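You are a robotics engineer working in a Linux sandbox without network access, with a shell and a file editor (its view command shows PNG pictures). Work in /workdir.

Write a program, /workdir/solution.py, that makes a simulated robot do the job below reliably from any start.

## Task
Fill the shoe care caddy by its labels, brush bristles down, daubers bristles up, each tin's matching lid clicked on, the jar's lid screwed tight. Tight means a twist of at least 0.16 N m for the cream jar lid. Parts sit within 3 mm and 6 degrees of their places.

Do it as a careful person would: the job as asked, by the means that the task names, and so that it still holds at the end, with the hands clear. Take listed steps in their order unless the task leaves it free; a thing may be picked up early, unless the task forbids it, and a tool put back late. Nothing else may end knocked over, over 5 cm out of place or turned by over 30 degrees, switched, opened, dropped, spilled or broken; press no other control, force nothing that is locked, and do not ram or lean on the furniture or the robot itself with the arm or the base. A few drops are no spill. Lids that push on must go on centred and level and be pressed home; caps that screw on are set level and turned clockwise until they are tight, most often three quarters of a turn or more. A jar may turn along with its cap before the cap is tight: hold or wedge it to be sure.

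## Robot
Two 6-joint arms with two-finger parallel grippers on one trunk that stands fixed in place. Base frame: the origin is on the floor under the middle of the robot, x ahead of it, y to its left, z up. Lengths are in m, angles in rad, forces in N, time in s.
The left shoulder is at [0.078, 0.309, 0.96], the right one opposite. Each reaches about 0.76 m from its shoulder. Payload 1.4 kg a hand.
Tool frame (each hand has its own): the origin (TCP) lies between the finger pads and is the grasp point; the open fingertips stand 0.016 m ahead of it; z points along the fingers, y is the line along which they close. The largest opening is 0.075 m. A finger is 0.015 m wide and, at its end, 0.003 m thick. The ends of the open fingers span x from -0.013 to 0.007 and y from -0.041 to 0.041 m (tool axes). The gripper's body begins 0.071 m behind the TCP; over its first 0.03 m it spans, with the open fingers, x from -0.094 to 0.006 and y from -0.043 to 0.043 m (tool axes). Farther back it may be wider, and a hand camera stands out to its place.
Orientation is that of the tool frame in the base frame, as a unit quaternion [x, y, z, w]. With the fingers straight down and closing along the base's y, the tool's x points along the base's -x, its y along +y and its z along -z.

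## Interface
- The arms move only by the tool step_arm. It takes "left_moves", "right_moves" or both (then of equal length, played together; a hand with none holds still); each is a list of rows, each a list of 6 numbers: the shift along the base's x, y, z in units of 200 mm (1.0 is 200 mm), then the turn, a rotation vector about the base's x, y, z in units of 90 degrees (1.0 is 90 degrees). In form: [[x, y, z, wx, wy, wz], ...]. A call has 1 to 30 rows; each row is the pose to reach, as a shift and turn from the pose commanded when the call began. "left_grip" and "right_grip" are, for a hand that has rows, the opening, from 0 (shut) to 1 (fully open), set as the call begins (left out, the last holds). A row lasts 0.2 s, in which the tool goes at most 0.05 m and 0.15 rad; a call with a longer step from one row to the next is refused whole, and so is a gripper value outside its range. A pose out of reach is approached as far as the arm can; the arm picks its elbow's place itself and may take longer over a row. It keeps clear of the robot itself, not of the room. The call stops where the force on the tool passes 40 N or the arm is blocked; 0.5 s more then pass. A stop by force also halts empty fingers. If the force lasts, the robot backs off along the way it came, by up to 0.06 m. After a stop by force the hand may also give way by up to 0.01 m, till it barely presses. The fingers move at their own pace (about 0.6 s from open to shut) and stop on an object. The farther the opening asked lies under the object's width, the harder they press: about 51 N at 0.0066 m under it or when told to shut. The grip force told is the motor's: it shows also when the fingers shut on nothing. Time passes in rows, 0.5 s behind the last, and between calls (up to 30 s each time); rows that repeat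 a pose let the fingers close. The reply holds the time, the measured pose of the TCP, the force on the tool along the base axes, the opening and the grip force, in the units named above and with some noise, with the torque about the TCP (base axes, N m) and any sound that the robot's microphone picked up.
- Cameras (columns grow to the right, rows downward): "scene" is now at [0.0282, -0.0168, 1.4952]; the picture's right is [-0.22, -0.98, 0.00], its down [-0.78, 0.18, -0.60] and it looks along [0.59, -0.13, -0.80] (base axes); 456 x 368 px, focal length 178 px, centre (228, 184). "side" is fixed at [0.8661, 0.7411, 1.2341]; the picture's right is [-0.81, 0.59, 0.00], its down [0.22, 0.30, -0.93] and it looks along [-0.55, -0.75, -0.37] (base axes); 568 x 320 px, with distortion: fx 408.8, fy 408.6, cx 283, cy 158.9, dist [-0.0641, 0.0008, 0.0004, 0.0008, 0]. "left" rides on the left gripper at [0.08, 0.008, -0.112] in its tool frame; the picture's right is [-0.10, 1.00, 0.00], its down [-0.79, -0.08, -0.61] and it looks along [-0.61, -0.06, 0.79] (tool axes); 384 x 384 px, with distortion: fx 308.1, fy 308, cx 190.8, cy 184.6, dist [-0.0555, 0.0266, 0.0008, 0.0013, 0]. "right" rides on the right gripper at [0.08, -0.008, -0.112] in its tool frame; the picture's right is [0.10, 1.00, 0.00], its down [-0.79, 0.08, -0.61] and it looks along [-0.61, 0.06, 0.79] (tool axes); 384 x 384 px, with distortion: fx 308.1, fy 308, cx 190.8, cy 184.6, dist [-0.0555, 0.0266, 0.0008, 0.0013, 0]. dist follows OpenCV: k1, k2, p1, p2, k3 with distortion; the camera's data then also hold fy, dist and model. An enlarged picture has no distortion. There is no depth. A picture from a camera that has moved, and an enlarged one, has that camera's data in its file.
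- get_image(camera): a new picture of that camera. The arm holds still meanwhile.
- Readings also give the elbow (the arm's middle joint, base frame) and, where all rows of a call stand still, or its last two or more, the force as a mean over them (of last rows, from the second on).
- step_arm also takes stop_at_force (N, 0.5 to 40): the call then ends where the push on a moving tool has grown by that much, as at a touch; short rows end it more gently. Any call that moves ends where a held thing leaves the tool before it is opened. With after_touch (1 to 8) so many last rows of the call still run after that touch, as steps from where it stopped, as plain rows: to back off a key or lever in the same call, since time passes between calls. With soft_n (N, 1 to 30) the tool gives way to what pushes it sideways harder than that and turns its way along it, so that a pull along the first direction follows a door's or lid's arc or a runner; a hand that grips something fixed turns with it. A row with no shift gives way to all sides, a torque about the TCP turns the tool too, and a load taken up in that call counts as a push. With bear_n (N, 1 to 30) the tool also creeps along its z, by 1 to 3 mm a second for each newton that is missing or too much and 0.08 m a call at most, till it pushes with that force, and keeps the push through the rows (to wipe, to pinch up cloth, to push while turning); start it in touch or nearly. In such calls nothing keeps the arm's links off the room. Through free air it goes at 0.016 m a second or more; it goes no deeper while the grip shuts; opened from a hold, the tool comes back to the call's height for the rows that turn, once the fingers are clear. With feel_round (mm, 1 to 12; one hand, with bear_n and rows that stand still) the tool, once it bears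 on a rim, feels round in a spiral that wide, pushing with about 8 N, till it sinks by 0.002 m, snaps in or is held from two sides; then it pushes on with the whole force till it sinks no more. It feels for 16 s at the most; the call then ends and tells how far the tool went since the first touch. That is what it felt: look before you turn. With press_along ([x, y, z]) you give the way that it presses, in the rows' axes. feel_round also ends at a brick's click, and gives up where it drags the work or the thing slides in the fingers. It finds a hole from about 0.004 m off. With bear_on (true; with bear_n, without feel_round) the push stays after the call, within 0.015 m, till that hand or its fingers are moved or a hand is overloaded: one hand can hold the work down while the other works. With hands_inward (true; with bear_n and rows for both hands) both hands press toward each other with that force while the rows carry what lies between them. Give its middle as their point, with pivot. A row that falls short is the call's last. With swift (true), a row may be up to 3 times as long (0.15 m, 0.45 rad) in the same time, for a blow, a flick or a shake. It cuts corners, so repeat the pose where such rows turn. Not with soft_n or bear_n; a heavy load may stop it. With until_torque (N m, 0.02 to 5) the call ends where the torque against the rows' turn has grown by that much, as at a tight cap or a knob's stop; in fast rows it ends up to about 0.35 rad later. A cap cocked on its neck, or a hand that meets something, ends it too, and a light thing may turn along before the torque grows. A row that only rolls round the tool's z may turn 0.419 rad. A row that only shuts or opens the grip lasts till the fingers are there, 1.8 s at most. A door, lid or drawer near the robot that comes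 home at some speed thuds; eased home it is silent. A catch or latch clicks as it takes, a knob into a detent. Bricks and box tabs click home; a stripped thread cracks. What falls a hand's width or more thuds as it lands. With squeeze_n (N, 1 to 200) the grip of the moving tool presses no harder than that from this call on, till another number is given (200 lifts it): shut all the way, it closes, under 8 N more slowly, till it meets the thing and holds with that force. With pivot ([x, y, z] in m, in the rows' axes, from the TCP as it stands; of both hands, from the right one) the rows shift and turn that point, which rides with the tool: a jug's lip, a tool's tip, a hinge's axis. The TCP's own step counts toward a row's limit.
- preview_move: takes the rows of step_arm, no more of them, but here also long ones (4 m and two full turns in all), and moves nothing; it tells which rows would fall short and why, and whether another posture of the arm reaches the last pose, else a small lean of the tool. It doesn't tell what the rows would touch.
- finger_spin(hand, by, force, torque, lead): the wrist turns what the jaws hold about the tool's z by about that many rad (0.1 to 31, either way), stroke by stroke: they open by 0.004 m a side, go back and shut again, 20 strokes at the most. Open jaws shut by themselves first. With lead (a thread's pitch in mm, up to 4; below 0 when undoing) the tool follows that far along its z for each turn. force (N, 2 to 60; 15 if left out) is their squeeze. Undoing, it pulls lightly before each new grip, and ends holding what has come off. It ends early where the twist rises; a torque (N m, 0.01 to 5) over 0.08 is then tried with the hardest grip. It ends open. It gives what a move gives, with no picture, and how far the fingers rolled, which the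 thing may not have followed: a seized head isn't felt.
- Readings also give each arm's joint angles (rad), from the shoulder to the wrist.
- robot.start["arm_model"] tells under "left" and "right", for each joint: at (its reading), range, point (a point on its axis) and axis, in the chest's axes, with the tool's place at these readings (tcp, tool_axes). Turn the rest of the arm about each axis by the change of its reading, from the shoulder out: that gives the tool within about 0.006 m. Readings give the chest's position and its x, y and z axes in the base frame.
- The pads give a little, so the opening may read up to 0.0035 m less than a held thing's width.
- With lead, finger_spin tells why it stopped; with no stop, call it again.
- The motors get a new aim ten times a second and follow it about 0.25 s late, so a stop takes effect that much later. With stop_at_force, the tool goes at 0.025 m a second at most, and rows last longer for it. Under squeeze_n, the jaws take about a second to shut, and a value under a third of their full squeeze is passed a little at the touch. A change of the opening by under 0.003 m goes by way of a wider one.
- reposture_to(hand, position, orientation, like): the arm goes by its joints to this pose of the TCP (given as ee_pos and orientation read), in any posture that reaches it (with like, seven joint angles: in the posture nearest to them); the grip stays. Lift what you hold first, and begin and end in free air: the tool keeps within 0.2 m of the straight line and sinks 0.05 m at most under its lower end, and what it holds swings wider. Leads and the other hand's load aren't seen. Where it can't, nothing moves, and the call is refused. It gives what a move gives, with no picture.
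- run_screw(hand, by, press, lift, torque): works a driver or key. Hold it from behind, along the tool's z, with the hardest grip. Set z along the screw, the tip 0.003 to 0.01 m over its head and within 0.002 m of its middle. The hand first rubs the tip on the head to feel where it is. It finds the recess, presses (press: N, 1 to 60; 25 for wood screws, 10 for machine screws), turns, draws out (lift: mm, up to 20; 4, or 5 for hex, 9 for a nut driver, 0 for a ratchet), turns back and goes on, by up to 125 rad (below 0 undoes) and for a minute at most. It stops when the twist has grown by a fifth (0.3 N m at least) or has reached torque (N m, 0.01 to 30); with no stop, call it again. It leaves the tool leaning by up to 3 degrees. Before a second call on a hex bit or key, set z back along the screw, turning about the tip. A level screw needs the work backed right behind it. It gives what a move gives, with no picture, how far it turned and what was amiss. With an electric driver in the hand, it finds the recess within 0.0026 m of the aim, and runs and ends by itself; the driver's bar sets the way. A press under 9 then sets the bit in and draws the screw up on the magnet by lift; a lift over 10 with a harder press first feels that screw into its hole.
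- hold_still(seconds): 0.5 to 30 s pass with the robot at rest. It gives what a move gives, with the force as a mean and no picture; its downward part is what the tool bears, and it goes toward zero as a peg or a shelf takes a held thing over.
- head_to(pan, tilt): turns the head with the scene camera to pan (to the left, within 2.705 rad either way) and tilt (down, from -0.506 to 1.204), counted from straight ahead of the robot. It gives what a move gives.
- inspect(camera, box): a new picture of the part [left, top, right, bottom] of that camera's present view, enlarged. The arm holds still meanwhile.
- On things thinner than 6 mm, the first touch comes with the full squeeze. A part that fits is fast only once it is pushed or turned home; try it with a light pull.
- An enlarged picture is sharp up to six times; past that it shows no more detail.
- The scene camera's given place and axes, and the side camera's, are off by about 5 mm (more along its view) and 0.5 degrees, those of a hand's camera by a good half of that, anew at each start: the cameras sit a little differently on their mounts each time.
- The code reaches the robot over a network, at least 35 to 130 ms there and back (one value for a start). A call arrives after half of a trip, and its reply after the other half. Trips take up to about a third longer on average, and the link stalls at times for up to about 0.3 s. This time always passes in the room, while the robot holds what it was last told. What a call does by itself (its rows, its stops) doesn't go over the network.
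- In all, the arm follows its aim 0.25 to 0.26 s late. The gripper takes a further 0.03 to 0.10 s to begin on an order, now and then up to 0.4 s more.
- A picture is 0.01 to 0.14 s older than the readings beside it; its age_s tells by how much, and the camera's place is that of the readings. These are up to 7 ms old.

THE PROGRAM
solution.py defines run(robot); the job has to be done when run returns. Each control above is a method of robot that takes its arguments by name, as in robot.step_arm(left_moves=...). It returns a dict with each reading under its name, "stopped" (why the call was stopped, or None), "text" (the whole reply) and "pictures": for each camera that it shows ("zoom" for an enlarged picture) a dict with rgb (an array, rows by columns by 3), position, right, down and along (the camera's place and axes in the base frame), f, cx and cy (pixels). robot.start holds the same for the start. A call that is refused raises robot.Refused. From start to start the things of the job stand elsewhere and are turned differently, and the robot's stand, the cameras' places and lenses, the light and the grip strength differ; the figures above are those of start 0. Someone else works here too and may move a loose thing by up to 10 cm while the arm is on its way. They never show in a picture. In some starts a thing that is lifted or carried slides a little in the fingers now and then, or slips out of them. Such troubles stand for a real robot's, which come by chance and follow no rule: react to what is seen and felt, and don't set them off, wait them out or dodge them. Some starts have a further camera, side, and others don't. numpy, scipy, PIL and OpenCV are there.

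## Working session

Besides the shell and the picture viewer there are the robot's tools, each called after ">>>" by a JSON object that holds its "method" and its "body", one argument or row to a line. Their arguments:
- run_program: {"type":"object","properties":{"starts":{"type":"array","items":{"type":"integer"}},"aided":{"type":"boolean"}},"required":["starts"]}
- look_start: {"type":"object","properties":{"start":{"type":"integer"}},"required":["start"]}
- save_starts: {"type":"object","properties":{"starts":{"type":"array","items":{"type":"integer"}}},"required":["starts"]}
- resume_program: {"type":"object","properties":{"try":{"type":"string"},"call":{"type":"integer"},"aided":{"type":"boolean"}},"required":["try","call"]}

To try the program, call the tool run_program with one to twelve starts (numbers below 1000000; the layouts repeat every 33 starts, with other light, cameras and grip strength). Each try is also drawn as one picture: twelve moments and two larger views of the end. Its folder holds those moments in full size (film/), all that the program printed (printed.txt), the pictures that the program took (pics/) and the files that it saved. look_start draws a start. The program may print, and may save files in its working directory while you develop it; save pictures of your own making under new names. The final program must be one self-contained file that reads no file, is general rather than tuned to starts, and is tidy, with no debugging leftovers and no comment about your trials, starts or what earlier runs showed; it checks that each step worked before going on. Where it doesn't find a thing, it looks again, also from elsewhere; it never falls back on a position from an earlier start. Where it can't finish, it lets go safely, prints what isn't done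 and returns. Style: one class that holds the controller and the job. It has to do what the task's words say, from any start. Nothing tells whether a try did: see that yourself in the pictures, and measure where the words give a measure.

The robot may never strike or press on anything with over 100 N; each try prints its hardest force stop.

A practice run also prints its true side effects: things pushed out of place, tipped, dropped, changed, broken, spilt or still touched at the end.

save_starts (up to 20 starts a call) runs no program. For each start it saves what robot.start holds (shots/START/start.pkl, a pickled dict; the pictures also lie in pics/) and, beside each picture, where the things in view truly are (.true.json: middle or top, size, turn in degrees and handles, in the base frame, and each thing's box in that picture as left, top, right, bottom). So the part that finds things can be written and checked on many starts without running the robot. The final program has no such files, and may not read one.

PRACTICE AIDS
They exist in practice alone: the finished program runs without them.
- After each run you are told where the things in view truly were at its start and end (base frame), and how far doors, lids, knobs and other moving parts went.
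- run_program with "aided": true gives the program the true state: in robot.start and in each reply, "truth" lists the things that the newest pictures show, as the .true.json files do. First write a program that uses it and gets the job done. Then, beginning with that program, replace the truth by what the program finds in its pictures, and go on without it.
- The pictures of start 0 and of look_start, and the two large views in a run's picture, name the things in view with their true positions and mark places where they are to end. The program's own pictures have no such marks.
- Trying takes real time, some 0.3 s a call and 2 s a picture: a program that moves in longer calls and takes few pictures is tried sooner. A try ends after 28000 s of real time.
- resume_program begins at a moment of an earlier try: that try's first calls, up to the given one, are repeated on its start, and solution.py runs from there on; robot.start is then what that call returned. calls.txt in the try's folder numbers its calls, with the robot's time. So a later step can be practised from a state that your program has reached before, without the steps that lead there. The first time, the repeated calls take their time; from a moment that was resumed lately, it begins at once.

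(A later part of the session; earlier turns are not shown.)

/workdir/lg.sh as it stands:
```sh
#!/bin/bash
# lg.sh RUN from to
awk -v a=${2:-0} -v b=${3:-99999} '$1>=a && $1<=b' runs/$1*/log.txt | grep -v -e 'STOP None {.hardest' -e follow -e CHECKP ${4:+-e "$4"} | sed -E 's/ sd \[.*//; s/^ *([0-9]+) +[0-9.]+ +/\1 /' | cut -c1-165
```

>>> {"method": "run_program", "body": {
  "starts": [233,234,235,236,237,238,239,240,242,243,247,248],
  "aided": true
}}

```text
start 233: the program ran to its end; ended at 1380 s after 645 calls; force stops 0; side effects: none; picture: runs/054_start233/film.png
truly, at the start (base frame, m): black wax tin middle [0.346, 0.057, 0.775], turned 103.0 degrees; brown wax tin middle [0.465, 0.195, 0.775], turned -90.0 degrees; red wax tin middle [0.54, 0.105, 0.775], turned -90.0 degrees; shoe cream jar middle [0.541, 0.245, 0.787], turned -85.0 degrees; horsehair brush middle [0.552, -0.496, 0.779], turned -110.0 degrees; suede block middle [0.319, -0.165, 0.774], turned 42.0 degrees; black dauber middle [0.495, 0.04, 0.811], turned -90.0 degrees; white dauber middle [0.43, 0.04, 0.811], turned -90.0 degrees; black wax lid middle [0.528, -0.379, 0.769], turned -45.0 degrees; brown wax lid middle [0.335, -0.388, 0.769], turned -7.0 degrees; red wax lid middle [0.414, -0.54, 0.769], turned 67.0 degrees; cream jar lid middle [0.326, 0.203, 0.767], turned -68.0 degrees; shoe care work board middle [0.465, -0.15, 0.768], turned -90.0 degrees; shoe care caddy middle [0.485, -0.15, 0.782], turned -90.0 degrees
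truly, at the end (base frame, m): black wax tin middle [0.449, -0.039, 0.785], turned 46.0 degrees; brown wax tin middle [0.45, -0.113, 0.785], turned -120.0 degrees; red wax tin middle [0.45, -0.187, 0.785], turned -120.0 degrees; shoe cream jar middle [0.45, -0.26, 0.797], turned 169.0 degrees; horsehair brush middle [0.548, -0.067, 0.789], turned -90.0 degrees; suede block middle [0.549, -0.171, 0.788], turned 91.0 degrees; black dauber middle [0.528, 0.041, 0.787], turned -101.0 degrees; white dauber middle [0.552, -0.274, 0.821], turned -119.0 degrees; black wax lid middle [0.449, -0.039, 0.794], turned 29.0 degrees; brown wax lid middle [0.45, -0.113, 0.794], turned 9.0 degrees; red wax lid middle [0.45, -0.187, 0.794], turned 93.0 degrees; cream jar lid middle [0.45, -0.26, 0.819], turned -79.0 degrees
truly, parts that move: spray trigger turns from 0 (shut) to 20 (open) degrees: -0 at the start, -0 to -0 on the way, -0 at the end
Not done: black dauber.

start 234: the program ran to its end; ended at 1084 s after 582 calls; force stops 0; side effects: none; picture: runs/054_start234/film.png
truly, at the start (base frame, m): black wax tin middle [0.316, 0.099, 0.775], turned -11.0 degrees; brown wax tin middle [0.364, 0.274, 0.771], turned 45.0 degrees; red wax tin middle [0.426, 0.119, 0.775], turned 89.0 degrees; shoe cream jar middle [0.448, 0.233, 0.787], turned -59.0 degrees; horsehair brush middle [0.438, -0.499, 0.779], turned -72.0 degrees; suede block middle [0.255, -0.542, 0.778], turned 139.0 degrees; black dauber middle [0.395, 0.04, 0.811], turned -90.0 degrees; white dauber middle [0.282, 0.033, 0.811], turned 179.0 degrees; black wax lid middle [0.445, -0.385, 0.769], turned -90.0 degrees; brown wax lid middle [0.219, -0.32, 0.765], turned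 -163.0 degrees; red wax lid middle [0.345, -0.496, 0.769], turned 35.0 degrees; cream jar lid middle [0.241, 0.271, 0.764], turned -61.0 degrees; shoe care caddy middle [0.385, -0.15, 0.782], turned -90.0 degrees; shoe care work board middle [0.365, -0.15, 0.768], turned -90.0 degrees; loose side post middle [0.661, -0.105, 0.926], turned -112.0 degrees; lower side post middle [0.634, 0.042, 0.832], turned -88.0 degrees
truly, at the end (base frame, m): black wax tin middle [0.349, -0.04, 0.785], turned -72.0 degrees; brown wax tin middle [0.349, -0.113, 0.785], turned -180.0 degrees; red wax tin middle [0.349, -0.187, 0.785], turned 50.0 degrees; shoe cream jar middle [0.349, -0.26, 0.797], turned 124.0 degrees; horsehair brush middle [0.448, -0.067, 0.789], turned 90.0 degrees; suede block middle [0.449, -0.171, 0.788], turned -90.0 degrees; black dauber middle [0.451, -0.224, 0.821], turned -103.0 degrees; white dauber middle [0.451, -0.274, 0.821], turned 166.0 degrees; black wax lid middle [0.349, -0.04, 0.794], turned 61.0 degrees; brown wax lid middle [0.349, -0.113, 0.794], turned -42.0 degrees; red wax lid middle [0.349, -0.187, 0.794], turned 96.0 degrees; cream jar lid middle [0.349, -0.26, 0.819], turned -26.0 degrees; spray trigger middle [0.622, -0.562, 0.948], turned to -0.0 degrees (shut 0.0, open 20.0)
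truly, parts that move: spray trigger turns from 0 (shut) to 20 (open) degrees: -0 at the start, -0 to -0 on the way, -0 at the end
The caddy is filled and all lids are on.

start 235: the program ran to its end; ended at 1118 s after 616 calls; force stops 0; side effects: none; picture: runs/054_start235/film.png
truly, at the start (base frame, m): black wax tin middle [0.305, 0.21, 0.775], turned 3.0 degrees; brown wax tin middle [0.396, 0.312, 0.775], turned 2.0 degrees; red wax tin middle [0.478, 0.209, 0.775], turned 100.0 degrees; shoe cream jar middle [0.5, 0.295, 0.787], turned -90.0 degrees; horsehair brush middle [0.447, -0.432, 0.779], turned 57.0 degrees; suede block middle [0.407, -0.315, 0.778], turned -164.0 degrees; black dauber middle [0.445, 0.14, 0.811], turned -90.0 degrees; white dauber middle [0.38, 0.14, 0.811], turned -90.0 degrees; black wax lid middle [0.495, -0.285, 0.769], turned -90.0 degrees; brown wax lid middle [0.268, -0.25, 0.765], turned 71.0 degrees; red wax lid middle [0.278, -0.369, 0.768], turned -102.0 degrees; cream jar lid middle [0.31, 0.355, 0.769], turned -104.0 degrees; shoe care work board middle [0.415, -0.05, 0.768], turned -90.0 degrees; shoe care caddy middle [0.435, -0.05, 0.782], turned -90.0 degrees
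truly, at the end (base frame, m): black wax tin middle [0.399, 0.061, 0.785], turned 13.0 degrees; brown wax tin middle [0.399, -0.013, 0.785], turned -46.0 degrees; red wax tin middle [0.399, -0.087, 0.785], turned 167.0 degrees; shoe cream jar middle [0.4, -0.161, 0.797], turned 106.0 degrees; horsehair brush middle [0.499, 0.031, 0.789], turned 90.0 degrees; suede block middle [0.499, -0.071, 0.788], turned -91.0 degrees; black dauber middle [0.501, -0.124, 0.821], turned -105.0 degrees; white dauber middle [0.501, -0.174, 0.821], turned -166.0 degrees; black wax lid middle [0.399, 0.061, 0.794], turned 120.0 degrees; brown wax lid middle [0.399, -0.013, 0.794], turned 10.0 degrees; red wax lid middle [0.399, -0.087, 0.794], turned -13.0 degrees; cream jar lid middle [0.4, -0.161, 0.819], turned -133.0 degrees; measuring jug middle [0.1, -0.88, 0.872], turned 110.0 degrees
truly, parts that move: spray trigger turns from 0 (shut) to 20 (open) degrees: -0 at the start, -0 to -0 on the way, -0 at the end
The caddy is filled and all lids are on.

start 236: the program ran to its end; ended at 1050 s after 556 calls; force stops 0; side effects: none; picture: runs/054_start236/film.png
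truly, at the start (base frame, m): black wax tin middle [0.29, 0.155, 0.775], turned -90.0 degrees; brown wax tin middle [0.357, 0.306, 0.775], turned -134.0 degrees; red wax tin middle [0.44, 0.155, 0.775], turned -90.0 degrees; shoe cream jar middle [0.45, 0.284, 0.787], turned 113.0 degrees; horsehair brush middle [0.445, -0.439, 0.779], turned 93.0 degrees; suede block middle [0.516, -0.133, 0.767], turned 100.0 degrees; black dauber middle [0.37, 0.103, 0.811], turned 13.0 degrees; white dauber middle [0.33, 0.09, 0.811], turned -90.0 degrees; black wax lid middle [0.445, -0.335, 0.769], turned -90.0 degrees; brown wax lid middle [0.312, -0.313, 0.769], turned -124.0 degrees; red wax lid middle [0.255, -0.42, 0.769], turned -138.0 degrees; cream jar lid middle [0.254, 0.306, 0.769], turned -122.0 degrees; shoe care caddy middle [0.385, -0.1, 0.782], turned -90.0 degrees; shoe care work board middle [0.365, -0.1, 0.768], turned -90.0 degrees; lower side post middle [0.634, 0.092, 0.832], turned -88.0 degrees; loose side post middle [0.661, -0.055, 0.926], turned -112.0 degrees
truly, at the end (base frame, m): black wax tin middle [0.349, 0.01, 0.785], turned 168.0 degrees; brown wax tin middle [0.349, -0.063, 0.785], turned 164.0 degrees; red wax tin middle [0.349, -0.137, 0.785], turned -116.0 degrees; shoe cream jar middle [0.349, -0.21, 0.797], turned -56.0 degrees; horsehair brush middle [0.448, -0.018, 0.789], turned -90.0 degrees; suede block middle [0.45, -0.121, 0.788], turned 90.0 degrees; black dauber middle [0.451, -0.173, 0.821], turned -17.0 degrees; white dauber middle [0.452, -0.224, 0.821], turned -179.0 degrees; black wax lid middle [0.349, 0.01, 0.794], turned -86.0 degrees; brown wax lid middle [0.349, -0.063, 0.794], turned -33.0 degrees; red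 wax lid middle [0.349, -0.137, 0.794], turned -47.0 degrees; cream jar lid middle [0.349, -0.21, 0.819], turned 162.0 degrees; spray trigger middle [0.622, -0.512, 0.948], turned to -0.0 degrees (shut 0.0, open 20.0)
truly, parts that move: spray trigger turns from 0 (shut) to 20 (open) degrees: -0 at the start, -0 to -0 on the way, -0 at the end
The caddy is filled and all lids are on.

start 237: the program ran to its end; ended at 1956 s after 850 calls; force stops 0; side effects: none; picture: runs/054_start237/film.png
truly, at the start (base frame, m): black wax tin middle [0.323, 0.147, 0.772], turned -118.0 degrees; brown wax tin middle [0.465, 0.245, 0.775], turned -90.0 degrees; red wax tin middle [0.54, 0.155, 0.775], turned -90.0 degrees; shoe cream jar middle [0.552, 0.285, 0.787], turned 170.0 degrees; horsehair brush middle [0.463, -0.482, 0.779], turned -5.0 degrees; suede block middle [0.564, -0.445, 0.778], turned 135.0 degrees; black dauber middle [0.458, 0.131, 0.811], turned 178.0 degrees; white dauber middle [0.43, 0.09, 0.811], turned -90.0 degrees; black wax lid middle [0.545, -0.335, 0.769], turned -90.0 degrees; brown wax lid middle [0.327, -0.288, 0.767], turned 27.0 degrees; red wax lid middle [0.344, -0.442, 0.769], turned -86.0 degrees; cream jar lid middle [0.346, 0.294, 0.769], turned 72.0 degrees; shoe care work board middle [0.465, -0.1, 0.768], turned -90.0 degrees; shoe care caddy middle [0.485, -0.1, 0.782], turned -90.0 degrees
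truly, at the end (base frame, m): black wax tin middle [0.45, 0.012, 0.785], turned 90.0 degrees; brown wax tin middle [0.45, -0.063, 0.785], turned -137.0 degrees; red wax tin middle [0.45, -0.137, 0.785], turned -137.0 degrees; shoe cream jar middle [0.45, -0.21, 0.797], turned 38.0 degrees; horsehair brush middle [0.55, -0.018, 0.789], turned 91.0 degrees; suede block middle [0.55, -0.121, 0.795], turned -91.0 degrees; black dauber middle [0.552, -0.174, 0.821], turned -16.0 degrees; white dauber middle [0.552, -0.224, 0.821], turned -120.0 degrees; black wax lid middle [0.45, 0.012, 0.794], turned -45.0 degrees; brown wax lid middle [0.45, -0.063, 0.794], turned -20.0 degrees; red wax lid middle [0.45, -0.137, 0.794], turned -4.0 degrees; cream jar lid middle [0.45, -0.21, 0.819], turned 60.0 degrees
truly, parts that move: spray trigger turns from 0 (shut) to 20 (open) degrees: -0 at the start, -0 to -0 on the way, -0 at the end
The caddy is filled and all lids are on.

start 238: the program ran to its end; ended at 1077 s after 359 calls; force stops 0; side effects: none; picture: runs/054_start238/film.png
truly, at the start (base frame, m): black wax tin middle [0.39, 0.105, 0.775], turned -90.0 degrees; brown wax tin middle [0.467, 0.22, 0.775], turned 94.0 degrees; red wax tin middle [0.54, 0.105, 0.775], turned -90.0 degrees; shoe cream jar middle [0.552, 0.319, 0.772], turned 2.0 degrees; horsehair brush middle [0.53, -0.465, 0.779], turned 0.0 degrees; suede block middle [0.493, -0.518, 0.778], turned -61.0 degrees; black dauber middle [0.495, 0.04, 0.811], turned -90.0 degrees; white dauber middle [0.475, 0.085, 0.811], turned 144.0 degrees; black wax lid middle [0.545, -0.385, 0.769], turned -90.0 degrees; brown wax lid middle [0.357, -0.404, 0.769], turned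 -132.0 degrees; red wax lid middle [0.367, -0.499, 0.769], turned 105.0 degrees; cream jar lid middle [0.323, 0.152, 0.766], turned -2.0 degrees; shoe care caddy middle [0.485, -0.15, 0.782], turned -90.0 degrees; shoe care work board middle [0.465, -0.15, 0.768], turned -90.0 degrees
truly, at the end (base frame, m): black wax tin middle [0.39, 0.105, 0.775], turned -90.0 degrees; brown wax tin middle [0.467, 0.22, 0.775], turned 94.0 degrees; red wax tin middle [0.448, -0.188, 0.785], turned -78.0 degrees; shoe cream jar middle [0.774, 0.603, 0.483], turned -44.0 degrees; horsehair brush middle [0.454, -0.078, 0.802], turned 80.0 degrees; suede block middle [0.549, -0.172, 0.788], turned 90.0 degrees; black dauber middle [0.551, -0.224, 0.821], turned -163.0 degrees; white dauber middle [0.552, -0.274, 0.821], turned 100.0 degrees; black wax lid middle [0.545, -0.385, 0.769], turned -90.0 degrees; brown wax lid middle [0.357, -0.404, 0.769], turned -132.0 degrees; red wax lid middle [0.448, -0.188, 0.794], turned 152.0 degrees; cream jar lid middle [0.323, 0.152, 0.766], turned -2.0 degrees
truly, parts that move: spray trigger turns from 0 (shut) to 20 (open) degrees: -0 at the start, -0 to -0 on the way, -0 at the end
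Not done: brush, black tin, black lid, brown tin, brown lid, cream jar, jar lid.

start 239: the program ran to its end; ended at 874 s after 457 calls; force stops 0; side effects: none; picture: runs/054_start239/film.png
truly, at the start (base frame, m): black wax tin middle [0.362, 0.155, 0.775], turned -120.0 degrees; brown wax tin middle [0.411, 0.286, 0.775], turned -163.0 degrees; red wax tin middle [0.469, 0.165, 0.775], turned 19.0 degrees; shoe cream jar middle [0.492, 0.334, 0.781], turned 151.0 degrees; horsehair brush middle [0.502, -0.485, 0.779], turned 79.0 degrees; suede block middle [0.26, -0.099, 0.772], turned -158.0 degrees; black dauber middle [0.445, 0.09, 0.811], turned -90.0 degrees; white dauber middle [0.337, 0.09, 0.811], turned -81.0 degrees; black wax lid middle [0.495, -0.335, 0.769], turned -90.0 degrees; brown wax lid middle [0.278, -0.39, 0.768], turned 36.0 degrees; red wax lid middle [0.363, -0.516, 0.767], turned -129.0 degrees; cream jar lid middle [0.317, 0.274, 0.769], turned -91.0 degrees; shoe care work board middle [0.415, -0.1, 0.768], turned -90.0 degrees; shoe care caddy middle [0.435, -0.1, 0.782], turned -90.0 degrees; spray trigger middle [0.672, -0.512, 0.948], turned to -0.0 degrees (shut 0.0, open 20.0); lower side post middle [0.684, 0.092, 0.832], turned -88.0 degrees
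truly, at the end (base frame, m): black wax tin middle [0.4, 0.012, 0.785], turned -79.0 degrees; brown wax tin middle [0.411, 0.286, 0.775], turned -163.0 degrees; red wax tin middle [0.469, 0.165, 0.775], turned 19.0 degrees; shoe cream jar middle [0.398, -0.211, 0.797], turned -86.0 degrees; horsehair brush middle [0.417, -0.081, 0.804], turned -114.0 degrees; suede block middle [0.5, -0.122, 0.788], turned -90.0 degrees; black dauber middle [0.501, -0.174, 0.821], turned -120.0 degrees; white dauber middle [0.501, -0.224, 0.821], turned -170.0 degrees; black wax lid middle [0.4, 0.012, 0.794], turned -82.0 degrees; brown wax lid middle [0.278, -0.39, 0.767], turned 36.0 degrees; red wax lid middle [0.363, -0.516, 0.767], turned -128.0 degrees; cream jar lid middle [0.398, -0.211, 0.819], turned -102.0 degrees
truly, parts that move: spray trigger turns from 0 (shut) to 20 (open) degrees: -0 at the start, -0 to -0 on the way, -0 at the end
Not done: brush, brown tin, brown lid, red tin, red lid.

start 240: the program ran to its end; ended at 3604 s after 1962 calls; force stops 0; side effects: none; picture: runs/054_start240/film.png
truly, at the start (base frame, m): black wax tin middle [0.288, 0.191, 0.775], turned -58.0 degrees; brown wax tin middle [0.381, 0.243, 0.775], turned -108.0 degrees; red wax tin middle [0.49, 0.205, 0.775], turned -90.0 degrees; shoe cream jar middle [0.495, 0.337, 0.787], turned -69.0 degrees; horsehair brush middle [0.48, -0.365, 0.779], turned 0.0 degrees; suede block middle [0.298, -0.186, 0.778], turned 24.0 degrees; black dauber middle [0.419, 0.14, 0.811], turned 101.0 degrees; white dauber middle [0.38, 0.14, 0.811], turned -90.0 degrees; black wax lid middle [0.495, -0.285, 0.769], turned -90.0 degrees; brown wax lid middle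 [0.315, -0.301, 0.769], turned 65.0 degrees; red wax lid middle [0.336, -0.429, 0.769], turned -133.0 degrees; cream jar lid middle [0.265, 0.281, 0.764], turned -110.0 degrees; shoe care caddy middle [0.435, -0.05, 0.782], turned -90.0 degrees; shoe care work board middle [0.415, -0.05, 0.768], turned -90.0 degrees; lower side post middle [0.684, 0.142, 0.832], turned -88.0 degrees
truly, at the end (base frame, m): black wax tin middle [0.399, 0.061, 0.785], turned -34.0 degrees; brown wax tin middle [0.4, -0.012, 0.785], turned -139.0 degrees; red wax tin middle [0.399, -0.087, 0.785], turned -122.0 degrees; shoe cream jar middle [0.4, -0.16, 0.797], turned 145.0 degrees; horsehair brush middle [0.501, 0.033, 0.789], turned 90.0 degrees; suede block middle [0.5, -0.07, 0.788], turned 90.0 degrees; black dauber middle [0.502, -0.124, 0.821], turned 41.0 degrees; white dauber middle [0.502, -0.174, 0.821], turned -129.0 degrees; black wax lid middle [0.397, 0.06, 0.806], turned -169.0 degrees; brown wax lid middle [0.4, -0.012, 0.794], turned 114.0 degrees; red wax lid middle [0.399, -0.087, 0.794], turned -45.0 degrees; cream jar lid middle [0.4, -0.16, 0.819], turned -108.0 degrees; measuring jug middle [0.1, -0.88, 0.872], turned 110.0 degrees
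Not done: black lid.

start 242: the program ran to its end; ended at 1219 s after 653 calls; force stops 0; side effects: none; picture: runs/054_start242/film.png
truly, at the start (base frame, m): black wax tin middle [0.299, 0.123, 0.775], turned -50.0 degrees; brown wax tin middle [0.42, 0.294, 0.775], turned -1.0 degrees; red wax tin middle [0.492, 0.19, 0.775], turned -158.0 degrees; shoe cream jar middle [0.49, 0.286, 0.787], turned 21.0 degrees; horsehair brush middle [0.48, -0.415, 0.779], turned 0.0 degrees; suede block middle [0.419, -0.348, 0.778], turned 110.0 degrees; black dauber middle [0.445, 0.09, 0.811], turned -90.0 degrees; white dauber middle [0.38, 0.09, 0.811], turned -90.0 degrees; black wax lid middle [0.495, -0.335, 0.769], turned -90.0 degrees; brown wax lid middle [0.309, -0.309, 0.769], turned -72.0 degrees; red wax lid middle [0.334, -0.455, 0.769], turned 120.0 degrees; cream jar lid middle [0.274, 0.255, 0.766], turned -133.0 degrees; shoe care work board middle [0.415, -0.1, 0.768], turned -90.0 degrees; shoe care caddy middle [0.435, -0.1, 0.782], turned -90.0 degrees; lower side post middle [0.684, 0.092, 0.832], turned -88.0 degrees; spray trigger middle [0.673, -0.511, 0.948], turned to -0.0 degrees (shut 0.0, open 20.0)
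truly, at the end (base frame, m): black wax tin middle [0.398, 0.011, 0.785], turned 11.0 degrees; brown wax tin middle [0.399, -0.063, 0.785], turned -44.0 degrees; red wax tin middle [0.398, -0.137, 0.785], turned 160.0 degrees; shoe cream jar middle [0.398, -0.211, 0.797], turned -53.0 degrees; horsehair brush middle [0.5, -0.018, 0.789], turned 89.0 degrees; suede block middle [0.5, -0.121, 0.788], turned -90.0 degrees; black dauber middle [0.501, -0.174, 0.821], turned -119.0 degrees; white dauber middle [0.502, -0.224, 0.821], turned -165.0 degrees; black wax lid middle [0.398, 0.011, 0.794], turned 1.0 degrees; brown wax lid middle [0.399, -0.063, 0.794], turned 70.0 degrees; red wax lid middle [0.398, -0.137, 0.794], turned -149.0 degrees; cream jar lid middle [0.398, -0.211, 0.819], turned -120.0 degrees
truly, parts that move: spray trigger turns from 0 (shut) to 20 (open) degrees: -0 at the start, -0 to -0 on the way, -0 at the end
The caddy is filled and all lids are on.

start 243: the program ran to its end; ended at 1151 s after 589 calls; force stops 1, the hardest at 40 N; side effects: none; picture: runs/054_start243/film.png
truly, at the start (base frame, m): black wax tin middle [0.403, 0.222, 0.775], turned -24.0 degrees; brown wax tin middle [0.471, 0.344, 0.764], turned 15.0 degrees; red wax tin middle [0.54, 0.155, 0.775], turned -90.0 degrees; shoe cream jar middle [0.55, 0.245, 0.787], turned -90.0 degrees; horsehair brush middle [0.53, -0.415, 0.779], turned 0.0 degrees; suede block middle [0.501, -0.494, 0.778], turned 180.0 degrees; black dauber middle [0.459, 0.138, 0.811], turned 64.0 degrees; white dauber middle [0.43, 0.09, 0.811], turned -90.0 degrees; black wax lid middle [0.545, -0.335, 0.769], turned -90.0 degrees; brown wax lid middle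 [0.329, -0.242, 0.768], turned -87.0 degrees; red wax lid middle [0.378, -0.421, 0.769], turned -72.0 degrees; cream jar lid middle [0.32, 0.319, 0.764], turned -112.0 degrees; shoe care caddy middle [0.485, -0.1, 0.782], turned -90.0 degrees; shoe care work board middle [0.465, -0.1, 0.768], turned -90.0 degrees
truly, at the end (base frame, m): black wax tin middle [0.448, 0.011, 0.785], turned -173.0 degrees; brown wax tin middle [0.449, -0.064, 0.785], turned 11.0 degrees; red wax tin middle [0.448, -0.137, 0.785], turned -102.0 degrees; shoe cream jar middle [0.448, -0.211, 0.797], turned 151.0 degrees; horsehair brush middle [0.585, -0.294, 0.779], turned -21.0 degrees; suede block middle [0.549, -0.121, 0.788], turned -91.0 degrees; black dauber middle [0.551, -0.174, 0.821], turned 33.0 degrees; white dauber middle [0.551, -0.224, 0.821], turned -120.0 degrees; black wax lid middle [0.448, 0.011, 0.794], turned -45.0 degrees; brown wax lid middle [0.449, -0.064, 0.794], turned -115.0 degrees; red wax lid middle [0.448, -0.137, 0.794], turned -42.0 degrees; cream jar lid middle [0.448, -0.211, 0.819], turned -78.0 degrees
truly, parts that move: spray trigger turns from 0 (shut) to 20 (open) degrees: -0 at the start, -0 to -0 on the way, -0 at the end
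Not done: brush.

start 247: the program ran to its end; ended at 1114 s after 580 calls; force stops 0; side effects: none; picture: runs/054_start247/film.png
truly, at the start (base frame, m): black wax tin middle [0.436, 0.166, 0.775], turned 53.0 degrees; brown wax tin middle [0.465, 0.245, 0.775], turned -90.0 degrees; red wax tin middle [0.546, 0.17, 0.775], turned -2.0 degrees; shoe cream jar middle [0.544, 0.254, 0.787], turned 44.0 degrees; horsehair brush middle [0.515, -0.453, 0.779], turned 94.0 degrees; suede block middle [0.35, -0.467, 0.778], turned 142.0 degrees; black dauber middle [0.495, 0.09, 0.811], turned -90.0 degrees; white dauber middle [0.404, 0.082, 0.811], turned -107.0 degrees; black wax lid middle [0.545, -0.335, 0.769], turned -90.0 degrees; brown wax lid middle [0.328, -0.387, 0.767], turned -49.0 degrees; red wax lid middle [0.418, -0.491, 0.769], turned -95.0 degrees; cream jar lid middle [0.371, 0.298, 0.769], turned 95.0 degrees; shoe care caddy middle [0.485, -0.1, 0.782], turned -90.0 degrees; shoe care work board middle [0.465, -0.1, 0.768], turned -90.0 degrees
truly, at the end (base frame, m): black wax tin middle [0.449, 0.011, 0.785], turned 114.0 degrees; brown wax tin middle [0.449, -0.063, 0.785], turned -145.0 degrees; red wax tin middle [0.449, -0.137, 0.785], turned 1.0 degrees; shoe cream jar middle [0.449, -0.211, 0.797], turned -73.0 degrees; horsehair brush middle [0.635, -0.001, 0.768], turned -88.0 degrees; suede block middle [0.55, -0.121, 0.788], turned 90.0 degrees; black dauber middle [0.551, -0.174, 0.821], turned -121.0 degrees; white dauber middle [0.551, -0.224, 0.821], turned -153.0 degrees; black wax lid middle [0.449, 0.011, 0.794], turned -60.0 degrees; brown wax lid middle [0.449, -0.063, 0.794], turned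 -91.0 degrees; red wax lid middle [0.449, -0.137, 0.794], turned -20.0 degrees; cream jar lid middle [0.449, -0.211, 0.819], turned 85.0 degrees
truly, parts that move: spray trigger turns from 0 (shut) to 20 (open) degrees: -0 at the start, -0 to -0 on the way, -0 at the end
Not done: brush.

start 248: the program ran to its end; ended at 1571 s after 894 calls; force stops 0; side effects: none; picture: runs/054_start248/film.png
truly, at the start (base frame, m): black wax tin middle [0.363, 0.228, 0.775], turned -150.0 degrees; brown wax tin middle [0.425, 0.344, 0.764], turned 129.0 degrees; red wax tin middle [0.54, 0.155, 0.775], turned -90.0 degrees; shoe cream jar middle [0.531, 0.335, 0.781], turned 171.0 degrees; horsehair brush middle [0.535, -0.453, 0.779], turned -95.0 degrees; suede block middle [0.311, -0.428, 0.767], turned 120.0 degrees; black dauber middle [0.473, 0.122, 0.811], turned -165.0 degrees; white dauber middle [0.43, 0.09, 0.811], turned -90.0 degrees; black wax lid middle [0.532, -0.313, 0.769], turned 106.0 degrees; brown wax lid middle [0.328, -0.312, 0.768], turned -172.0 degrees; red wax lid middle [0.382, -0.405, 0.769], turned -21.0 degrees; cream jar lid middle [0.342, 0.322, 0.764], turned 27.0 degrees; shoe care work board middle [0.465, -0.1, 0.768], turned -90.0 degrees; shoe care caddy middle [0.485, -0.1, 0.782], turned -90.0 degrees
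truly, at the end (base frame, m): black wax tin middle [0.449, 0.01, 0.785], turned -177.0 degrees; brown wax tin middle [0.449, -0.064, 0.785], turned 15.0 degrees; red wax tin middle [0.449, -0.138, 0.785], turned -46.0 degrees; shoe cream jar middle [0.449, -0.211, 0.797], turned -68.0 degrees; horsehair brush middle [0.548, -0.018, 0.789], turned 90.0 degrees; suede block middle [0.55, -0.122, 0.788], turned 90.0 degrees; black dauber middle [0.551, -0.175, 0.821], turned 165.0 degrees; white dauber middle [0.551, -0.224, 0.821], turned -31.0 degrees; black wax lid middle [0.449, 0.01, 0.794], turned 54.0 degrees; brown wax lid middle [0.449, -0.064, 0.794], turned 128.0 degrees; red wax lid middle [0.449, -0.138, 0.794], turned 22.0 degrees; cream jar lid middle [0.449, -0.211, 0.819], turned -44.0 degrees
truly, parts that move: spray trigger turns from 0 (shut) to 20 (open) degrees: -0 at the start, -0 to -0 on the way, -0 at the end
The caddy is filled and all lids are on.
```

```bash
cd /workdir; cp bak/job_052.py solution.py; for s in 233 237 238 239 240 243 247; do echo == $s; grep -E 'FORCED|RESULT.*(FAILED|lost)|FOUND!|END real|NONE' runs/054_start$s/log.txt | sed -E 's/^ *([0-9]+) +[0-9.]+ +/\1 /' | cut -c1-150 | awk '{k=$2 $3 $4; c[k]++; if (c[k]<=3) print}'; done
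```

```text
== 233
8 FOUND! v1 suede block m 1.31 (-173.7 -30.2 3.1 t65.7) true [-166.  -15.   13.] t24 y42.0 est-true [ 3.4 -4.4 -2.9]
8 FOUND! v1 black tin m 0.98 (-139.7 206.4 26.9 t179.6) true [-139.  207.   14.] t0 y103.0 est-true [-0.7 -0.5 -0.6]
55 FOUND! v19 black tin m 1.28 (-139.6 206.4 26.6 t179.4) true [-139.  207.   14.] t0 y103.0 est-true [-0.7 -0.5 -0.8]
66 FORCED drop suede block (-91.8 -6.6 35.5 t26.0)
68 RESULT suede block rH1.3@-10 FAILED calls 13  
73 FOUND! v21 black tin m 1.28 (-139.4 206.2 26.5 t179.0) true [-139.  207.   14.] t0 y103.0 est-true [-0.6 -0.6 -0.9]
130 FOUND! v28 black tin m 1.26 (-139.4 206.1 26.4 t178.7) true [-139.  207.   14.] t0 y103.0 est-true [-0.5 -0.6 -1. ]
168 FOUND! v33 black tin m 1.26 (-139.4 206.1 26.4 t178.5) true [-139.  207.   14.] t0 y103.0 est-true [-0.5 -0.6 -1.1]
207 FOUND! v40 black tin m 1.27 (-139.3 206.1 26.3 t178.4) true [-139.  207.   14.] t0 y103.0 est-true [-0.5 -0.6 -1.1]
242 FOUND! v45 black tin m 1.26 (-139.2 206.0 26.3 t178.2) true [-139.  207.   14.] t0 y103.0 est-true [-0.5 -0.6 -1.2]
282 FOUND! v50 black tin m 1.28 (-139.2 206.0 26.3 t178.1) true [-139.  207.   14.] t0 y103.0 est-true [-0.4 -0.6 -1.2]
293 FORCED drop red lid (-104.4 -191.8 47.2 t5.9)
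295 RESULT red lid rH0.1@0 FAILED calls 13  
300 FOUND! v52 black tin m 1.28 (-139.2 206.0 26.3 t178.1) true [-139.  207.   14.] t0 y103.0 est-true [-0.4 -0.6 -1.2]
335 FOUND! v57 black tin m 1.27 (-139.2 206.0 26.2 t178.0) true [-139.  207.   14.] t0 y103.0 est-true [-0.4 -0.6 -1.2]
383 FOUND! v63 black tin m 1.27 (-139.2 206.0 26.2 t177.9) true [-139.  207.   14.] t0 y103.0 est-true [-0.4 -0.6 -1.2]
566 FORCED drop black dauber (106.8 106.3 60.3 t7.2)
568 RESULT black dauber rH0.2@30 FAILED calls 14  
573 FOUND! v83 black dauber none (0.62) 
606 FOUND! v88 black dauber none (0.74) 
609 FOUND! v89 black dauber none (0.81) 
616 RESULT black dauber rH1.5@-20 lost calls 5  
622 FOUND! v92 black dauber none (0.75) 
625 FOUND! v93 black dauber none (0.74) 
633 RESULT black dauber rH2.1@-5 lost calls 6  
639 FOUND! v96 black dauber none (0.75) 
642 FOUND! v97 black dauber none (0.76) 
644 FOUND! v98 black dauber m 1.08 (107.4 181.5 6.7 t85.6) true [ 43. 191.  26.] t66 y-101.0 est-true [ 15.6 -11.8 -15.5]
644 PLAN black dauber NONE 0.1s
645 END real 1768 s cpu 330 undone ['black dauber']
== 237
60 FORCED drop suede block (64.7 -22.2 48.0 t0.4)
62 RESULT suede block rH1.0@40 FAILED calls 18  
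67 FOUND! v19 suede block m 1.14 (74.0 -10.6 39.6 t89.8) true [ 64. -21.  34.] t40 y-90.0 est-true [-4.6  1.8  5.6]
70 RESULT suede block rr6.7@-40(-127,-60,t0) lost calls 3  
75 FOUND! v21 suede block m 1.11 (73.3 -10.6 39.8 t89.8) true [ 64. -21.  34.] t40 y-90.0 est-true [-5.7  2.3  5.8]
84 FOUND! v23 suede block m 1.19 (63.1 -20.7 9.9 t0.6) true [ 64. -21.  34.] t40 y-90.0 est-true [-0.8  0.3 -7.1]
202 FOUND! v39 suede block m 1.24 (63.5 -20.1 10.1 t0.2) true [ 65. -20.  34.] t39 y-91.0 est-true [-1.5 -0.1 -6.9]
232 FOUND! v44 suede block m 1.27 (63.4 -19.9 10.0 t0.4) true [ 65. -20.  34.] t39 y-90.0 est-true [-1.6 -0.  -7. ]
268 FOUND! v49 suede block m 1.31 (63.5 -20.2 10.0 t0.2) true [ 65. -20.  34.] t39 y-90.0 est-true [-1.6 -0.2 -7. ]
300 FOUND! v53 suede block m 1.29 (63.4 -20.0 10.0 t0.4) true [ 65. -20.  34.] t39 y-90.0 est-true [-1.6 -0.1 -7. ]
331 FOUND! v59 suede block m 1.30 (63.4 -20.1 10.0 t0.4) true [ 65. -20.  34.] t39 y-90.0 est-true [-1.7 -0.2 -7. ]
360 FOUND! v63 suede block m 1.28 (63.4 -20.0 10.0 t0.3) true [ 65. -20.  34.] t39 y-90.0 est-true [-1.6 -0.  -7. ]
396 FOUND! v69 suede block m 1.30 (63.4 -20.1 10.0 t0.1) true [ 65. -20.  34.] t39 y-90.0 est-true [-1.7 -0.1 -7. ]
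406 FORCED drop red lid (-34.5 -155.6 51.1 t0.5)
408 RESULT red lid rH0.1@0 FAILED calls 12  
413 FOUND! v71 suede block m 1.30 (63.4 -20.2 10.0 t0.2) true [ 65. -20.  34.] t39 y-90.0 est-true [-1.7 -0.2 -7. ]
444 FOUND! v75 suede block m 1.28 (63.4 -19.9 10.0 t0.3) true [ 65. -20.  34.] t39 y-90.0 est-true [-1.6 -0.  -7. ]
491 FOUND! v81 suede block m 1.27 (63.4 -20.3 10.0 t0.1) true [ 65. -20.  34.] t39 y-90.0 est-true [-1.7 -0.3 -7. ]
518 FOUND! v85 suede block m 1.25 (63.4 -20.0 10.0 t0.2) true [ 65. -20.  34.] t39 y-90.0 est-true [-1.6 -0.1 -7. ]
597 FOUND! v91 suede block m 1.27 (63.3 -19.8 10.0 t0.5) true [ 65. -20.  34.] t39 y-90.0 est-true [-1.7  0.  -7. ]
601 RESULT black dauber rH0.2@35 lost calls 4  
607 FOUND! v93 suede block m 1.26 (63.3 -19.9 10.0 t0.5) true [ 65. -20.  34.] t39 y-90.0 est-true [-1.8 -0.  -7. ]
619 FORCED drop black dauber (60.9 -72.0 49.3 t0.9)
621 RESULT black dauber lH0.6@55 FAILED calls 14  
626 FOUND! v95 suede block m 1.19 (64.4 -23.0 10.4 t0.5) true [ 65. -20.  34.] t39 y-90.0 est-true [-0.5 -3.1 -6.6]
626 FOUND! v95 black dauber none (0.73) 
659 FOUND! v100 suede block m 1.24 (63.4 -20.0 10.1 t0.8) true [ 65. -20.  34.] t39 y-90.0 est-true [-1.6 -0.2 -6.9]
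664 RESULT black dauber rH10.4@-30 lost calls 5  
670 FOUND! v102 suede block m 1.25 (63.3 -20.2 10.1 t0.7) true [ 65. -20.  34.] t39 y-90.0 est-true [-1.7 -0.5 -6.9]
681 FOUND! v104 suede block m 1.27 (63.3 -20.8 10.1 t0.5) true [ 65. -20.  34.] t39 y-90.0 est-true [-1.6 -0.9 -6.9]
692 FOUND! v106 suede block m 1.26 (63.4 -19.8 10.1 t0.7) true [ 65. -20.  34.] t39 y-90.0 est-true [-1.6 -0.  -6.9]
715 FOUND! v108 suede block m 1.24 (63.3 -20.2 10.0 t0.4) true [ 65. -20.  34.] t39 y-90.0 est-true [-1.7 -0.3 -7. ]
732 FOUND! v110 suede block m 1.24 (63.2 -20.6 10.0 t0.2) true [ 64. -21.  34.] t40 y-89.0 est-true [-0.9  0.4 -7. ]
755 FOUND! v112 suede block m 1.31 (63.5 -22.1 10.2 t0.6) true [ 66. -21.  34.] t45 y-90.0 est-true [-2.5 -1.  -6.8]
850 FOUND! v123 suede block m 1.27 (63.2 -21.8 10.1 t0.3) true [ 65. -21.  34.] t45 y-91.0 est-true [-1.9 -0.7 -6.9]
850 END real 2546 s cpu 577 undone []
== 238
8 FOUND! v1 suede block m 1.30 (4.3 -369.6 34.9 t166.3) true [   8. -368.   17.] t0 y-61.0 est-true [-0.5  0.8  1.4]
96 FORCED drop brush (25.8 50.4 82.0 t1.8)
98 RESULT brush rH0.5@25 FAILED calls 11  
103 PLAN brush NONE 0.4s
164 PLAN brush NONE 0.2s
203 PLAN brush NONE 0.2s
215 FORCED drop cream jar (-40.8 -112.3 40.4 t0.8)
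217 RESULT cream jar lH1.9@55 FAILED calls 14  
223 FOUND! v43 cream jar none (0.38) 
259 FOUND! v49 cream jar none (0.37) 
304 FOUND! v54 cream jar none (0.39) 
307 FOUND! v55 cream jar m 1.11 (70.3 178.0 52.1 t179.8) true [ 289.  753. -278.] t90 y-44.0 est-true [-218.8 -575.1  304.1]
310 RESULT cream jar lr2.8@-130(-100,346,t90) lost calls 3  
315 FOUND! v57 cream jar none (0.35) 
318 FOUND! v58 cream jar m 0.86 (66.6 200.4 52.0 t180.0) true [ 289.  753. -278.] t90 y-44.0 est-true [-222.4 -552.6  304. ]
321 RESULT cream jar lr3.6@140(-100,346,t90) lost calls 3  
326 FOUND! v60 cream jar none (0.43) 
329 FOUND! v61 cream jar none (0.68) 
331 FOUND! v62 cream jar none (0.46) 
334 FOUND! v63 cream jar none (0.39) 
336 FOUND! v64 cream jar none (0.57) 
340 FOUND! v65 cream jar none (0.70) 
342 FOUND! v66 cream jar none (0.71) 
346 FOUND! v67 cream jar none (0.56) 
348 FOUND! v68 cream jar none (0.69) 
351 FOUND! v69 cream jar none (0.57) 
353 FOUND! v70 cream jar none (0.52) 
356 FOUND! v71 cream jar none (0.10) 
358 FOUND! v72 cream jar none (0.51) 
359 END real 1622 s cpu 460 undone ['brush', 'black tin', 'black lid', 'brown tin', 'brown lid', 'cream jar', 'jar lid']
== 239
110 FORCED drop brush (64.8 56.2 73.0 t2.6)
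112 RESULT brush rH0.5@15 FAILED calls 17  
118 PLAN brush NONE 10.3s
130 FORCED drop black tin (-34.4 133.3 142.8 t0.4)
132 RESULT black tin lH0.1@5 FAILED calls 14  
137 PLAN brush NONE 6.2s
178 PLAN brush NONE 5.4s
181 RESULT black lid rH0.2@5 lost calls 3  
457 END real 1194 s cpu 165 undone ['brush', 'brown tin', 'brown lid', 'red tin', 'red lid']
== 240
127 RESULT black tin lH0.1@0 FAILED calls 12  
188 FORCED drop black lid (26.7 -118.7 71.5 t0.4)
190 RESULT black lid rH0.3@0 FAILED calls 14  
196 FOUND! v38 black lid m 1.65 (40.0 -213.8 -0.2 t0.6) true [  39. -213.    8.] t180 y125.0 est-true [ 1.1 -0.9 -0.7]
367 RESULT black lid rH0.3@15 FAILED calls 171 (-127.3 -120.9 0.1 t0.7) true [-128. -122.    8.] t180 y173.0 est-true [ 0.7  1.2 -0.4]
556 FORCED drop jar lid (-142.3 275.0 46.5 t17.6)
558 RESULT jar lid lr2.2@0(-127,0,t0) FAILED calls 14  
670 RESULT black dauber rH1.6@35 lost calls 5  
766 FORCED drop white dauber (63.3 79.5 98.2 t1.9)
768 RESULT white dauber rH0.2@30 FAILED calls 15  
930 RESULT black lid rH0.7@35 FAILED calls 117 (29.6 -225.6 9.0 t16.2) true [  27. -218.    8.] t180 y123.0 est-true [ 4.5 -6.6  8.2]
934 FOUND! v141 black lid m 1.65 (28.5 -219.3 -0.2 t0.6) true [  27. -218.    8.] t180 y123.0 est-true [ 1.5 -1.3 -0.7]
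1345 FOUND! v203 black lid m 1.48 (21.8 -220.1 -0.1 t0.6) true [  21. -219.    8.] t180 y150.0 est-true [ 0.9 -1.2 -0.6]
1692 FOUND! v252 black lid m 1.14 (-127.5 118.8 -1.1 t0.5) true [-128.  120.    8.] t180 y165.0 est-true [ 0.5 -1.1 -1.6]
1781 FOUND! v267 black lid m 1.29 (-130.4 181.9 -1.1 t0.7) true [-129.  182.    8.] t180 y136.0 est-true [-1.5 -0.1 -1.6]
1911 FOUND! v286 black lid m 1.66 (-65.1 273.0 -0.2 t0.8) true [-65. 273.   8.] t180 y175.0 est-true [-0.   0.1 -0.7]
1962 END real 5357 s cpu 296 undone ['black lid']
== 243
102 FORCED drop brush (44.2 -95.5 69.2 t1.0)
104 RESULT brush rH0.7@35 FAILED calls 12  
109 PLAN brush NONE 7.6s
119 FORCED drop black tin (-38.7 313.4 114.3 t1.4)
121 RESULT black tin lH0.1@10 FAILED calls 12  
125 PLAN brush NONE 2.6s
160 PLAN brush NONE 5.3s
279 FORCED drop red tin (-18.8 -19.0 68.6 t0.9)
281 RESULT red tin lH0.5@30 FAILED calls 12  
589 END real 1429 s cpu 177 undone ['brush']
== 247
85 FORCED drop brush (62.8 71.3 72.4 t2.9)
87 RESULT brush rH0.9@-20 FAILED calls 16  
92 PLAN brush NONE 0.3s
101 FORCED drop black tin (-43.4 236.3 142.2 t0.7)
103 RESULT black tin lH0.1@10 FAILED calls 11  
108 PLAN brush NONE 0.3s
111 RESULT black tin lH0.2@-5 lost calls 3  
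116 PLAN brush NONE 0.3s
279 FORCED drop red tin (60.3 99.7 68.0 t4.7)
281 RESULT red tin lH0.5@30 FAILED calls 13  
287 FOUND! v52 red tin none (0.45) 
326 FOUND! v58 red tin none (0.44) 
356 FOUND! v62 red tin none (0.44) 
431 FOUND! v68 red tin none (0.44) 
466 FOUND! v73 red tin none (0.45) 
502 FOUND! v78 red tin none (0.45) 
504 FOUND! v79 red tin none (0.10) 
580 END real 1362 s cpu 190 undone ['brush']
```

```bash
cd /workdir; ./lg.sh 054_start237 60 205 | grep -v -e ' cal ' -e settle | head -60; cat dev/show.py; grep -hE 'located suede block' runs/05[01]*/log.txt | grep -E '\((6[2-5]\.[0-9]) -2[0-2]' | awk '{print $7}' | sort | tr '\n' ' '
```

```text
60 FORCED drop suede block (64.7 -22.2 48.0 t0.4)
61 grip 0.0 -> 0.0 41.7
62 DROPPED suede block (66.7 -29.0 82.7 t140.0)
62 RESULT suede block rH1.0@40 FAILED calls 18  
67 FOUND! v19 suede block m 1.14 (74.0 -10.6 39.6 t89.8) true [ 64. -21.  34.] t40 y-90.0 est-true [-4.6  1.8  5.6]
67 PLAN suede block rr6.7@-40(-127,-60,t0) 8.0s
70 located suede block merit 0.90 sup 0.42 n 53 [-4.5 2.4 5.6 | 12.8 -8.7 17.0] (69.5 -8.1 45.2 t104.6)
70 RESULT suede block rr6.7@-40(-127,-60,t0) lost calls 3  
75 FOUND! v21 suede block m 1.11 (73.3 -10.6 39.8 t89.8) true [ 64. -21.  34.] t40 y-90.0 est-true [-5.7  2.3  5.8]
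75 PLAN suede block rr5.8@145L11(-115,-72,t90) 9.5s
79 located suede block merit 1.55 sup 0.47 n 50 [-9.5 -9.8 -29.4 | -22.6 88.4 -22.2] (63.8 -20.5 10.4 t0.7)
79 RESULT suede block rr5.8@145L11(-115,-72,t90) moved calls 4 (63.8 -20.5 10.4 t0.7) true [ 64. -21.  34.] t40 y-90.0 est-true [-0.1  0.6 -6.6]
84 FOUND! v23 suede block m 1.19 (63.1 -20.7 9.9 t0.6) true [ 64. -21.  34.] t40 y-90.0 est-true [-0.8  0.3 -7.1]
84 PLAN suede block rH0.9@-10 0.6s
87 located suede block merit 1.60 sup 0.53 n 48 [0.7 1.0 1.1 | -0.2 0.1 -0.0] (63.8 -19.7 11.0 t0.7)
92 grip 0.0 -> 25.0 53.9
92 pick True
96 hold suede block sup 0.60 n 52 change [1.5 -0.6 -1.3 | 1.1 0.4 -0.5] (60.9 -22.8 41.4 t1.8) true [ 62. -23.  62.] t40 y-89.0 est-true [-0.5  0.2 -3.6]
103 hold suede block sup 0.62 n 52 change [0.2 -0.2 -0.3 | 0.1 -0.3 0.2] (65.2 -21.8 30.9 t0.4) true [ 66. -23.  52.] t40 y-92.0 est-true [-0.8  1.1 -4.1]
106 hold suede block sup 0.62 n 52 change [-0.0 -0.0 -0.0 | -0.0 -0.1 0.0] (65.4 -20.8 31.5 t0.7) true [ 66. -22.  52.] t39 y-91.0 est-true [-0.7  1.  -3.5]
108 CALL step_arm {'bear_n': 9, 'feel_round': 4, 'press_along': [0, 0, -1]} STOP None {'the right tool went since the first touch': [0.0003, 0.0013, -0.0017]}
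109 enter False [5.2 3.9 0.5 | 6.4 -5.3 1.4] F [2.  0.8 2.3]
114 hold suede block sup 0.61 n 51 change [-0.1 -0.0 0.2 | -0.0 0.3 0.2] (64.9 -21.8 45.4 t0.3) true [ 65. -22.  66.] t40 y-92.0 est-true [-0.1  0.1 -3.6]
122 hold suede block sup 0.61 n 52 change [0.1 0.0 -0.3 | 0.0 -0.2 -0.1] (65.4 -21.7 32.3 t0.2) true [ 66. -22.  53.] t40 y-91.0 est-true [-0.6  0.3 -3.7]
126 CALL step_arm {'bear_n': 9, 'feel_round': 4, 'press_along': [0, 0, -1]} STOP None {'the right tool went since the first touch': [-0.0003, 0.0001, -0.0019]}
127 enter False [4.1 5.7 0.7 | 6.7 -5.3 1.1] F [-1.  -1.1  1.7]
132 hold suede block sup 0.61 n 51 change [-0.2 -0.0 0.6 | -0.1 0.4 0.3] (64.5 -22.4 46.4 t0.4) true [ 65. -23.  68.] t40 y-91.0 est-true [-0.5  0.5 -4.6]
136 hold suede block sup 0.61 n 52 change [0.2 -0.0 -0.6 | 0.0 -0.5 -0.1] (65.6 -19.6 32.1 t0.4) true [ 66. -20.  53.] t40 y-91.0 est-true [-0.4  0.5 -3.9]
142 CALL step_arm {'bear_n': 9, 'feel_round': 4, 'press_along': [0, 0, -1]} STOP None {'the right tool went since the first touch': [-0.0001, 0.0002, -0.0019]}
143 enter False [4.3 5.9 0.3 | 7.0 -5.2 0.9] F [-0.6 -0.9  2.5]
148 hold suede block sup 0.61 n 51 change [-0.2 0.1 0.6 | -0.1 0.5 -0.0] (64.1 -23.0 45.9 t0.6) true [ 65. -23.  67.] t40 y-91.0 est-true [-1.  -0.2 -4.1]
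160 hold suede block sup 0.61 n 52 change [0.2 -0.1 -0.5 | 0.1 -0.4 0.0] (65.2 -20.4 31.5 t0.3) true [ 66. -21.  52.] t40 y-90.0 est-true [-0.7  0.5 -3.5]
162 CALL step_arm {'bear_n': 9, 'feel_round': 4, 'press_along': [0, 0, -1]} STOP None {'the right tool went since the first touch': [0.0001, 0.0003, -0.0018]}
163 enter False [4.0 5.7 0.5 | 7.0 -5.0 1.4] F [-1.4 -0.9  1.6]
168 hold suede block sup 0.62 n 52 change [-0.2 0.2 0.4 | -0.1 0.2 -0.3] (62.9 -21.0 43.4 t0.0) true [ 63. -21.  64.] t40 y-91.0 est-true [-0.2  0.  -3.6]
173 hold suede block sup 0.62 n 52 change [0.0 -0.1 -0.3 | 0.2 -0.3 -0.1] (65.4 -23.9 31.0 t1.2) true [ 66. -24.  52.] t41 y-91.0 est-true [-0.5  0.4 -4. ]
175 CALL step_arm {'bear_n': 9, 'feel_round': 4, 'press_along': [0, 0, -1]} STOP None {'the right tool went since the first touch': [-0.0002, 0.0002, -0.0018]}
176 enter False [3.9 5.5 0.1 | 5.5 -5.3 1.0] F [-0.3 -0.2  2. ]
181 hold suede block sup 0.61 n 51 change [-0.2 0.1 0.4 | -0.2 0.4 0.1] (63.9 -21.2 44.0 t0.4) true [ 64. -22.  65.] t40 y-92.0 est-true [-0.2  0.7 -4. ]
188 hold suede block sup 0.61 n 52 change [-0.1 -0.0 -0.1 | 0.1 -0.5 -0.1] (64.6 -17.8 31.5 t0.7) true [ 65. -18.  53.] t40 y-91.0 est-true [-0.3  0.4 -4.5]
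190 enter True [-0.9 0.4 -3.8 | -0.9 1.1 -0.3] F [-2.7  0.   0.2]
192 lower stopped 1.2 above (63.6 -18.9 11.4 t0.8) F [3.  0.6 1.5] [-0.05  0.03  0.01]
196 grip 40.0 -> 39.8 0.0
198 located suede block merit 1.64 sup 0.58 n 48 [0.2 -3.6 -0.9 | 0.0 0.6 -0.9] (63.8 -22.2 10.8 t1.0)
198 RESULT suede block rH0.9@-10 DONE calls 114 (63.9 -21.0 10.2 t0.0) true [ 65. -20.  34.] t39 y-91.0 est-true [-1.1 -1.  -6.8]
202 FOUND! v39 suede block m 1.24 (63.5 -20.1 10.1 t0.2) true [ 65. -20.  34.] t39 y-91.0 est-true [-1.5 -0.1 -6.9]
202 PLAN brush rH0.8@40 2.0s
205 located brush merit 1.66 sup 0.72 n 82 [1.6 -0.8 -0.8 | -0.3 0.5 0.2] (-20.6 -382.7 -0.7 t0.6)
"""show.py run v1 v2 ... : hand/scene views with the model drawn as it was known at the NEXT saved view (or same with -s)"""
from dbg import *
a=sys.argv[1:]; run=glob.glob('/workdir/runs/'+a[0]+'*')[0]; raw='-r' in a; same='-s' in a
sc=float(([x[2:] for x in a if x.startswith('-x')]+['1.3'])[0]); J=job(0); ims=[]
for k in [int(x) for x in a[1:] if x[0]!='-']:
    d=pickle.load(open(f'{run}/views/{k:03d}.pkl','rb')); v=d['view']; v.image=v.image.astype(np.float32)
    for p in J.parts: p.pose=d['poses'][p.name]
    if raw: im=draw(v,[],sc)
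    else:
        im=overlay(J,v,sc); P=LANDMARKS.points[J.visible(v,LANDMARKS.points,J.solids())]; dots(im,J.project(v,P),sc,(255,0,255),.8)
    cv2.putText(im,f"{k} {d['tag']}",(3,14),0,.5,(255,255,0),1); ims.append(im)
sheet(ims,3 if ims[0].shape[1]<700 else 1)
1.52 1.53 1.54 1.54 1.56 1.57 1.59 1.59 1.61 1.62 1.63 1.63 1.63 1.63 1.71 1.72 1.72 1.74 1.76 1.81 1.95 1.97 
```

```bash
cd /workdir; grep -E ' cal ' runs/054_start237/log.txt | awk '$1>=62 && $1<=200 {print $1,$5}' | tr '\n' ' '; cd dev; python show.py 054_start237 20 22 24 25 26 38 -r -x1.3
```

```text
70 v20 79 v22 87 v24 96 v25 103 v26 106 v27 114 v28 122 v29 132 v30 136 v31 148 v32 160 v33 168 v34 173 v35 181 v36 188 v37 198 v38 
```

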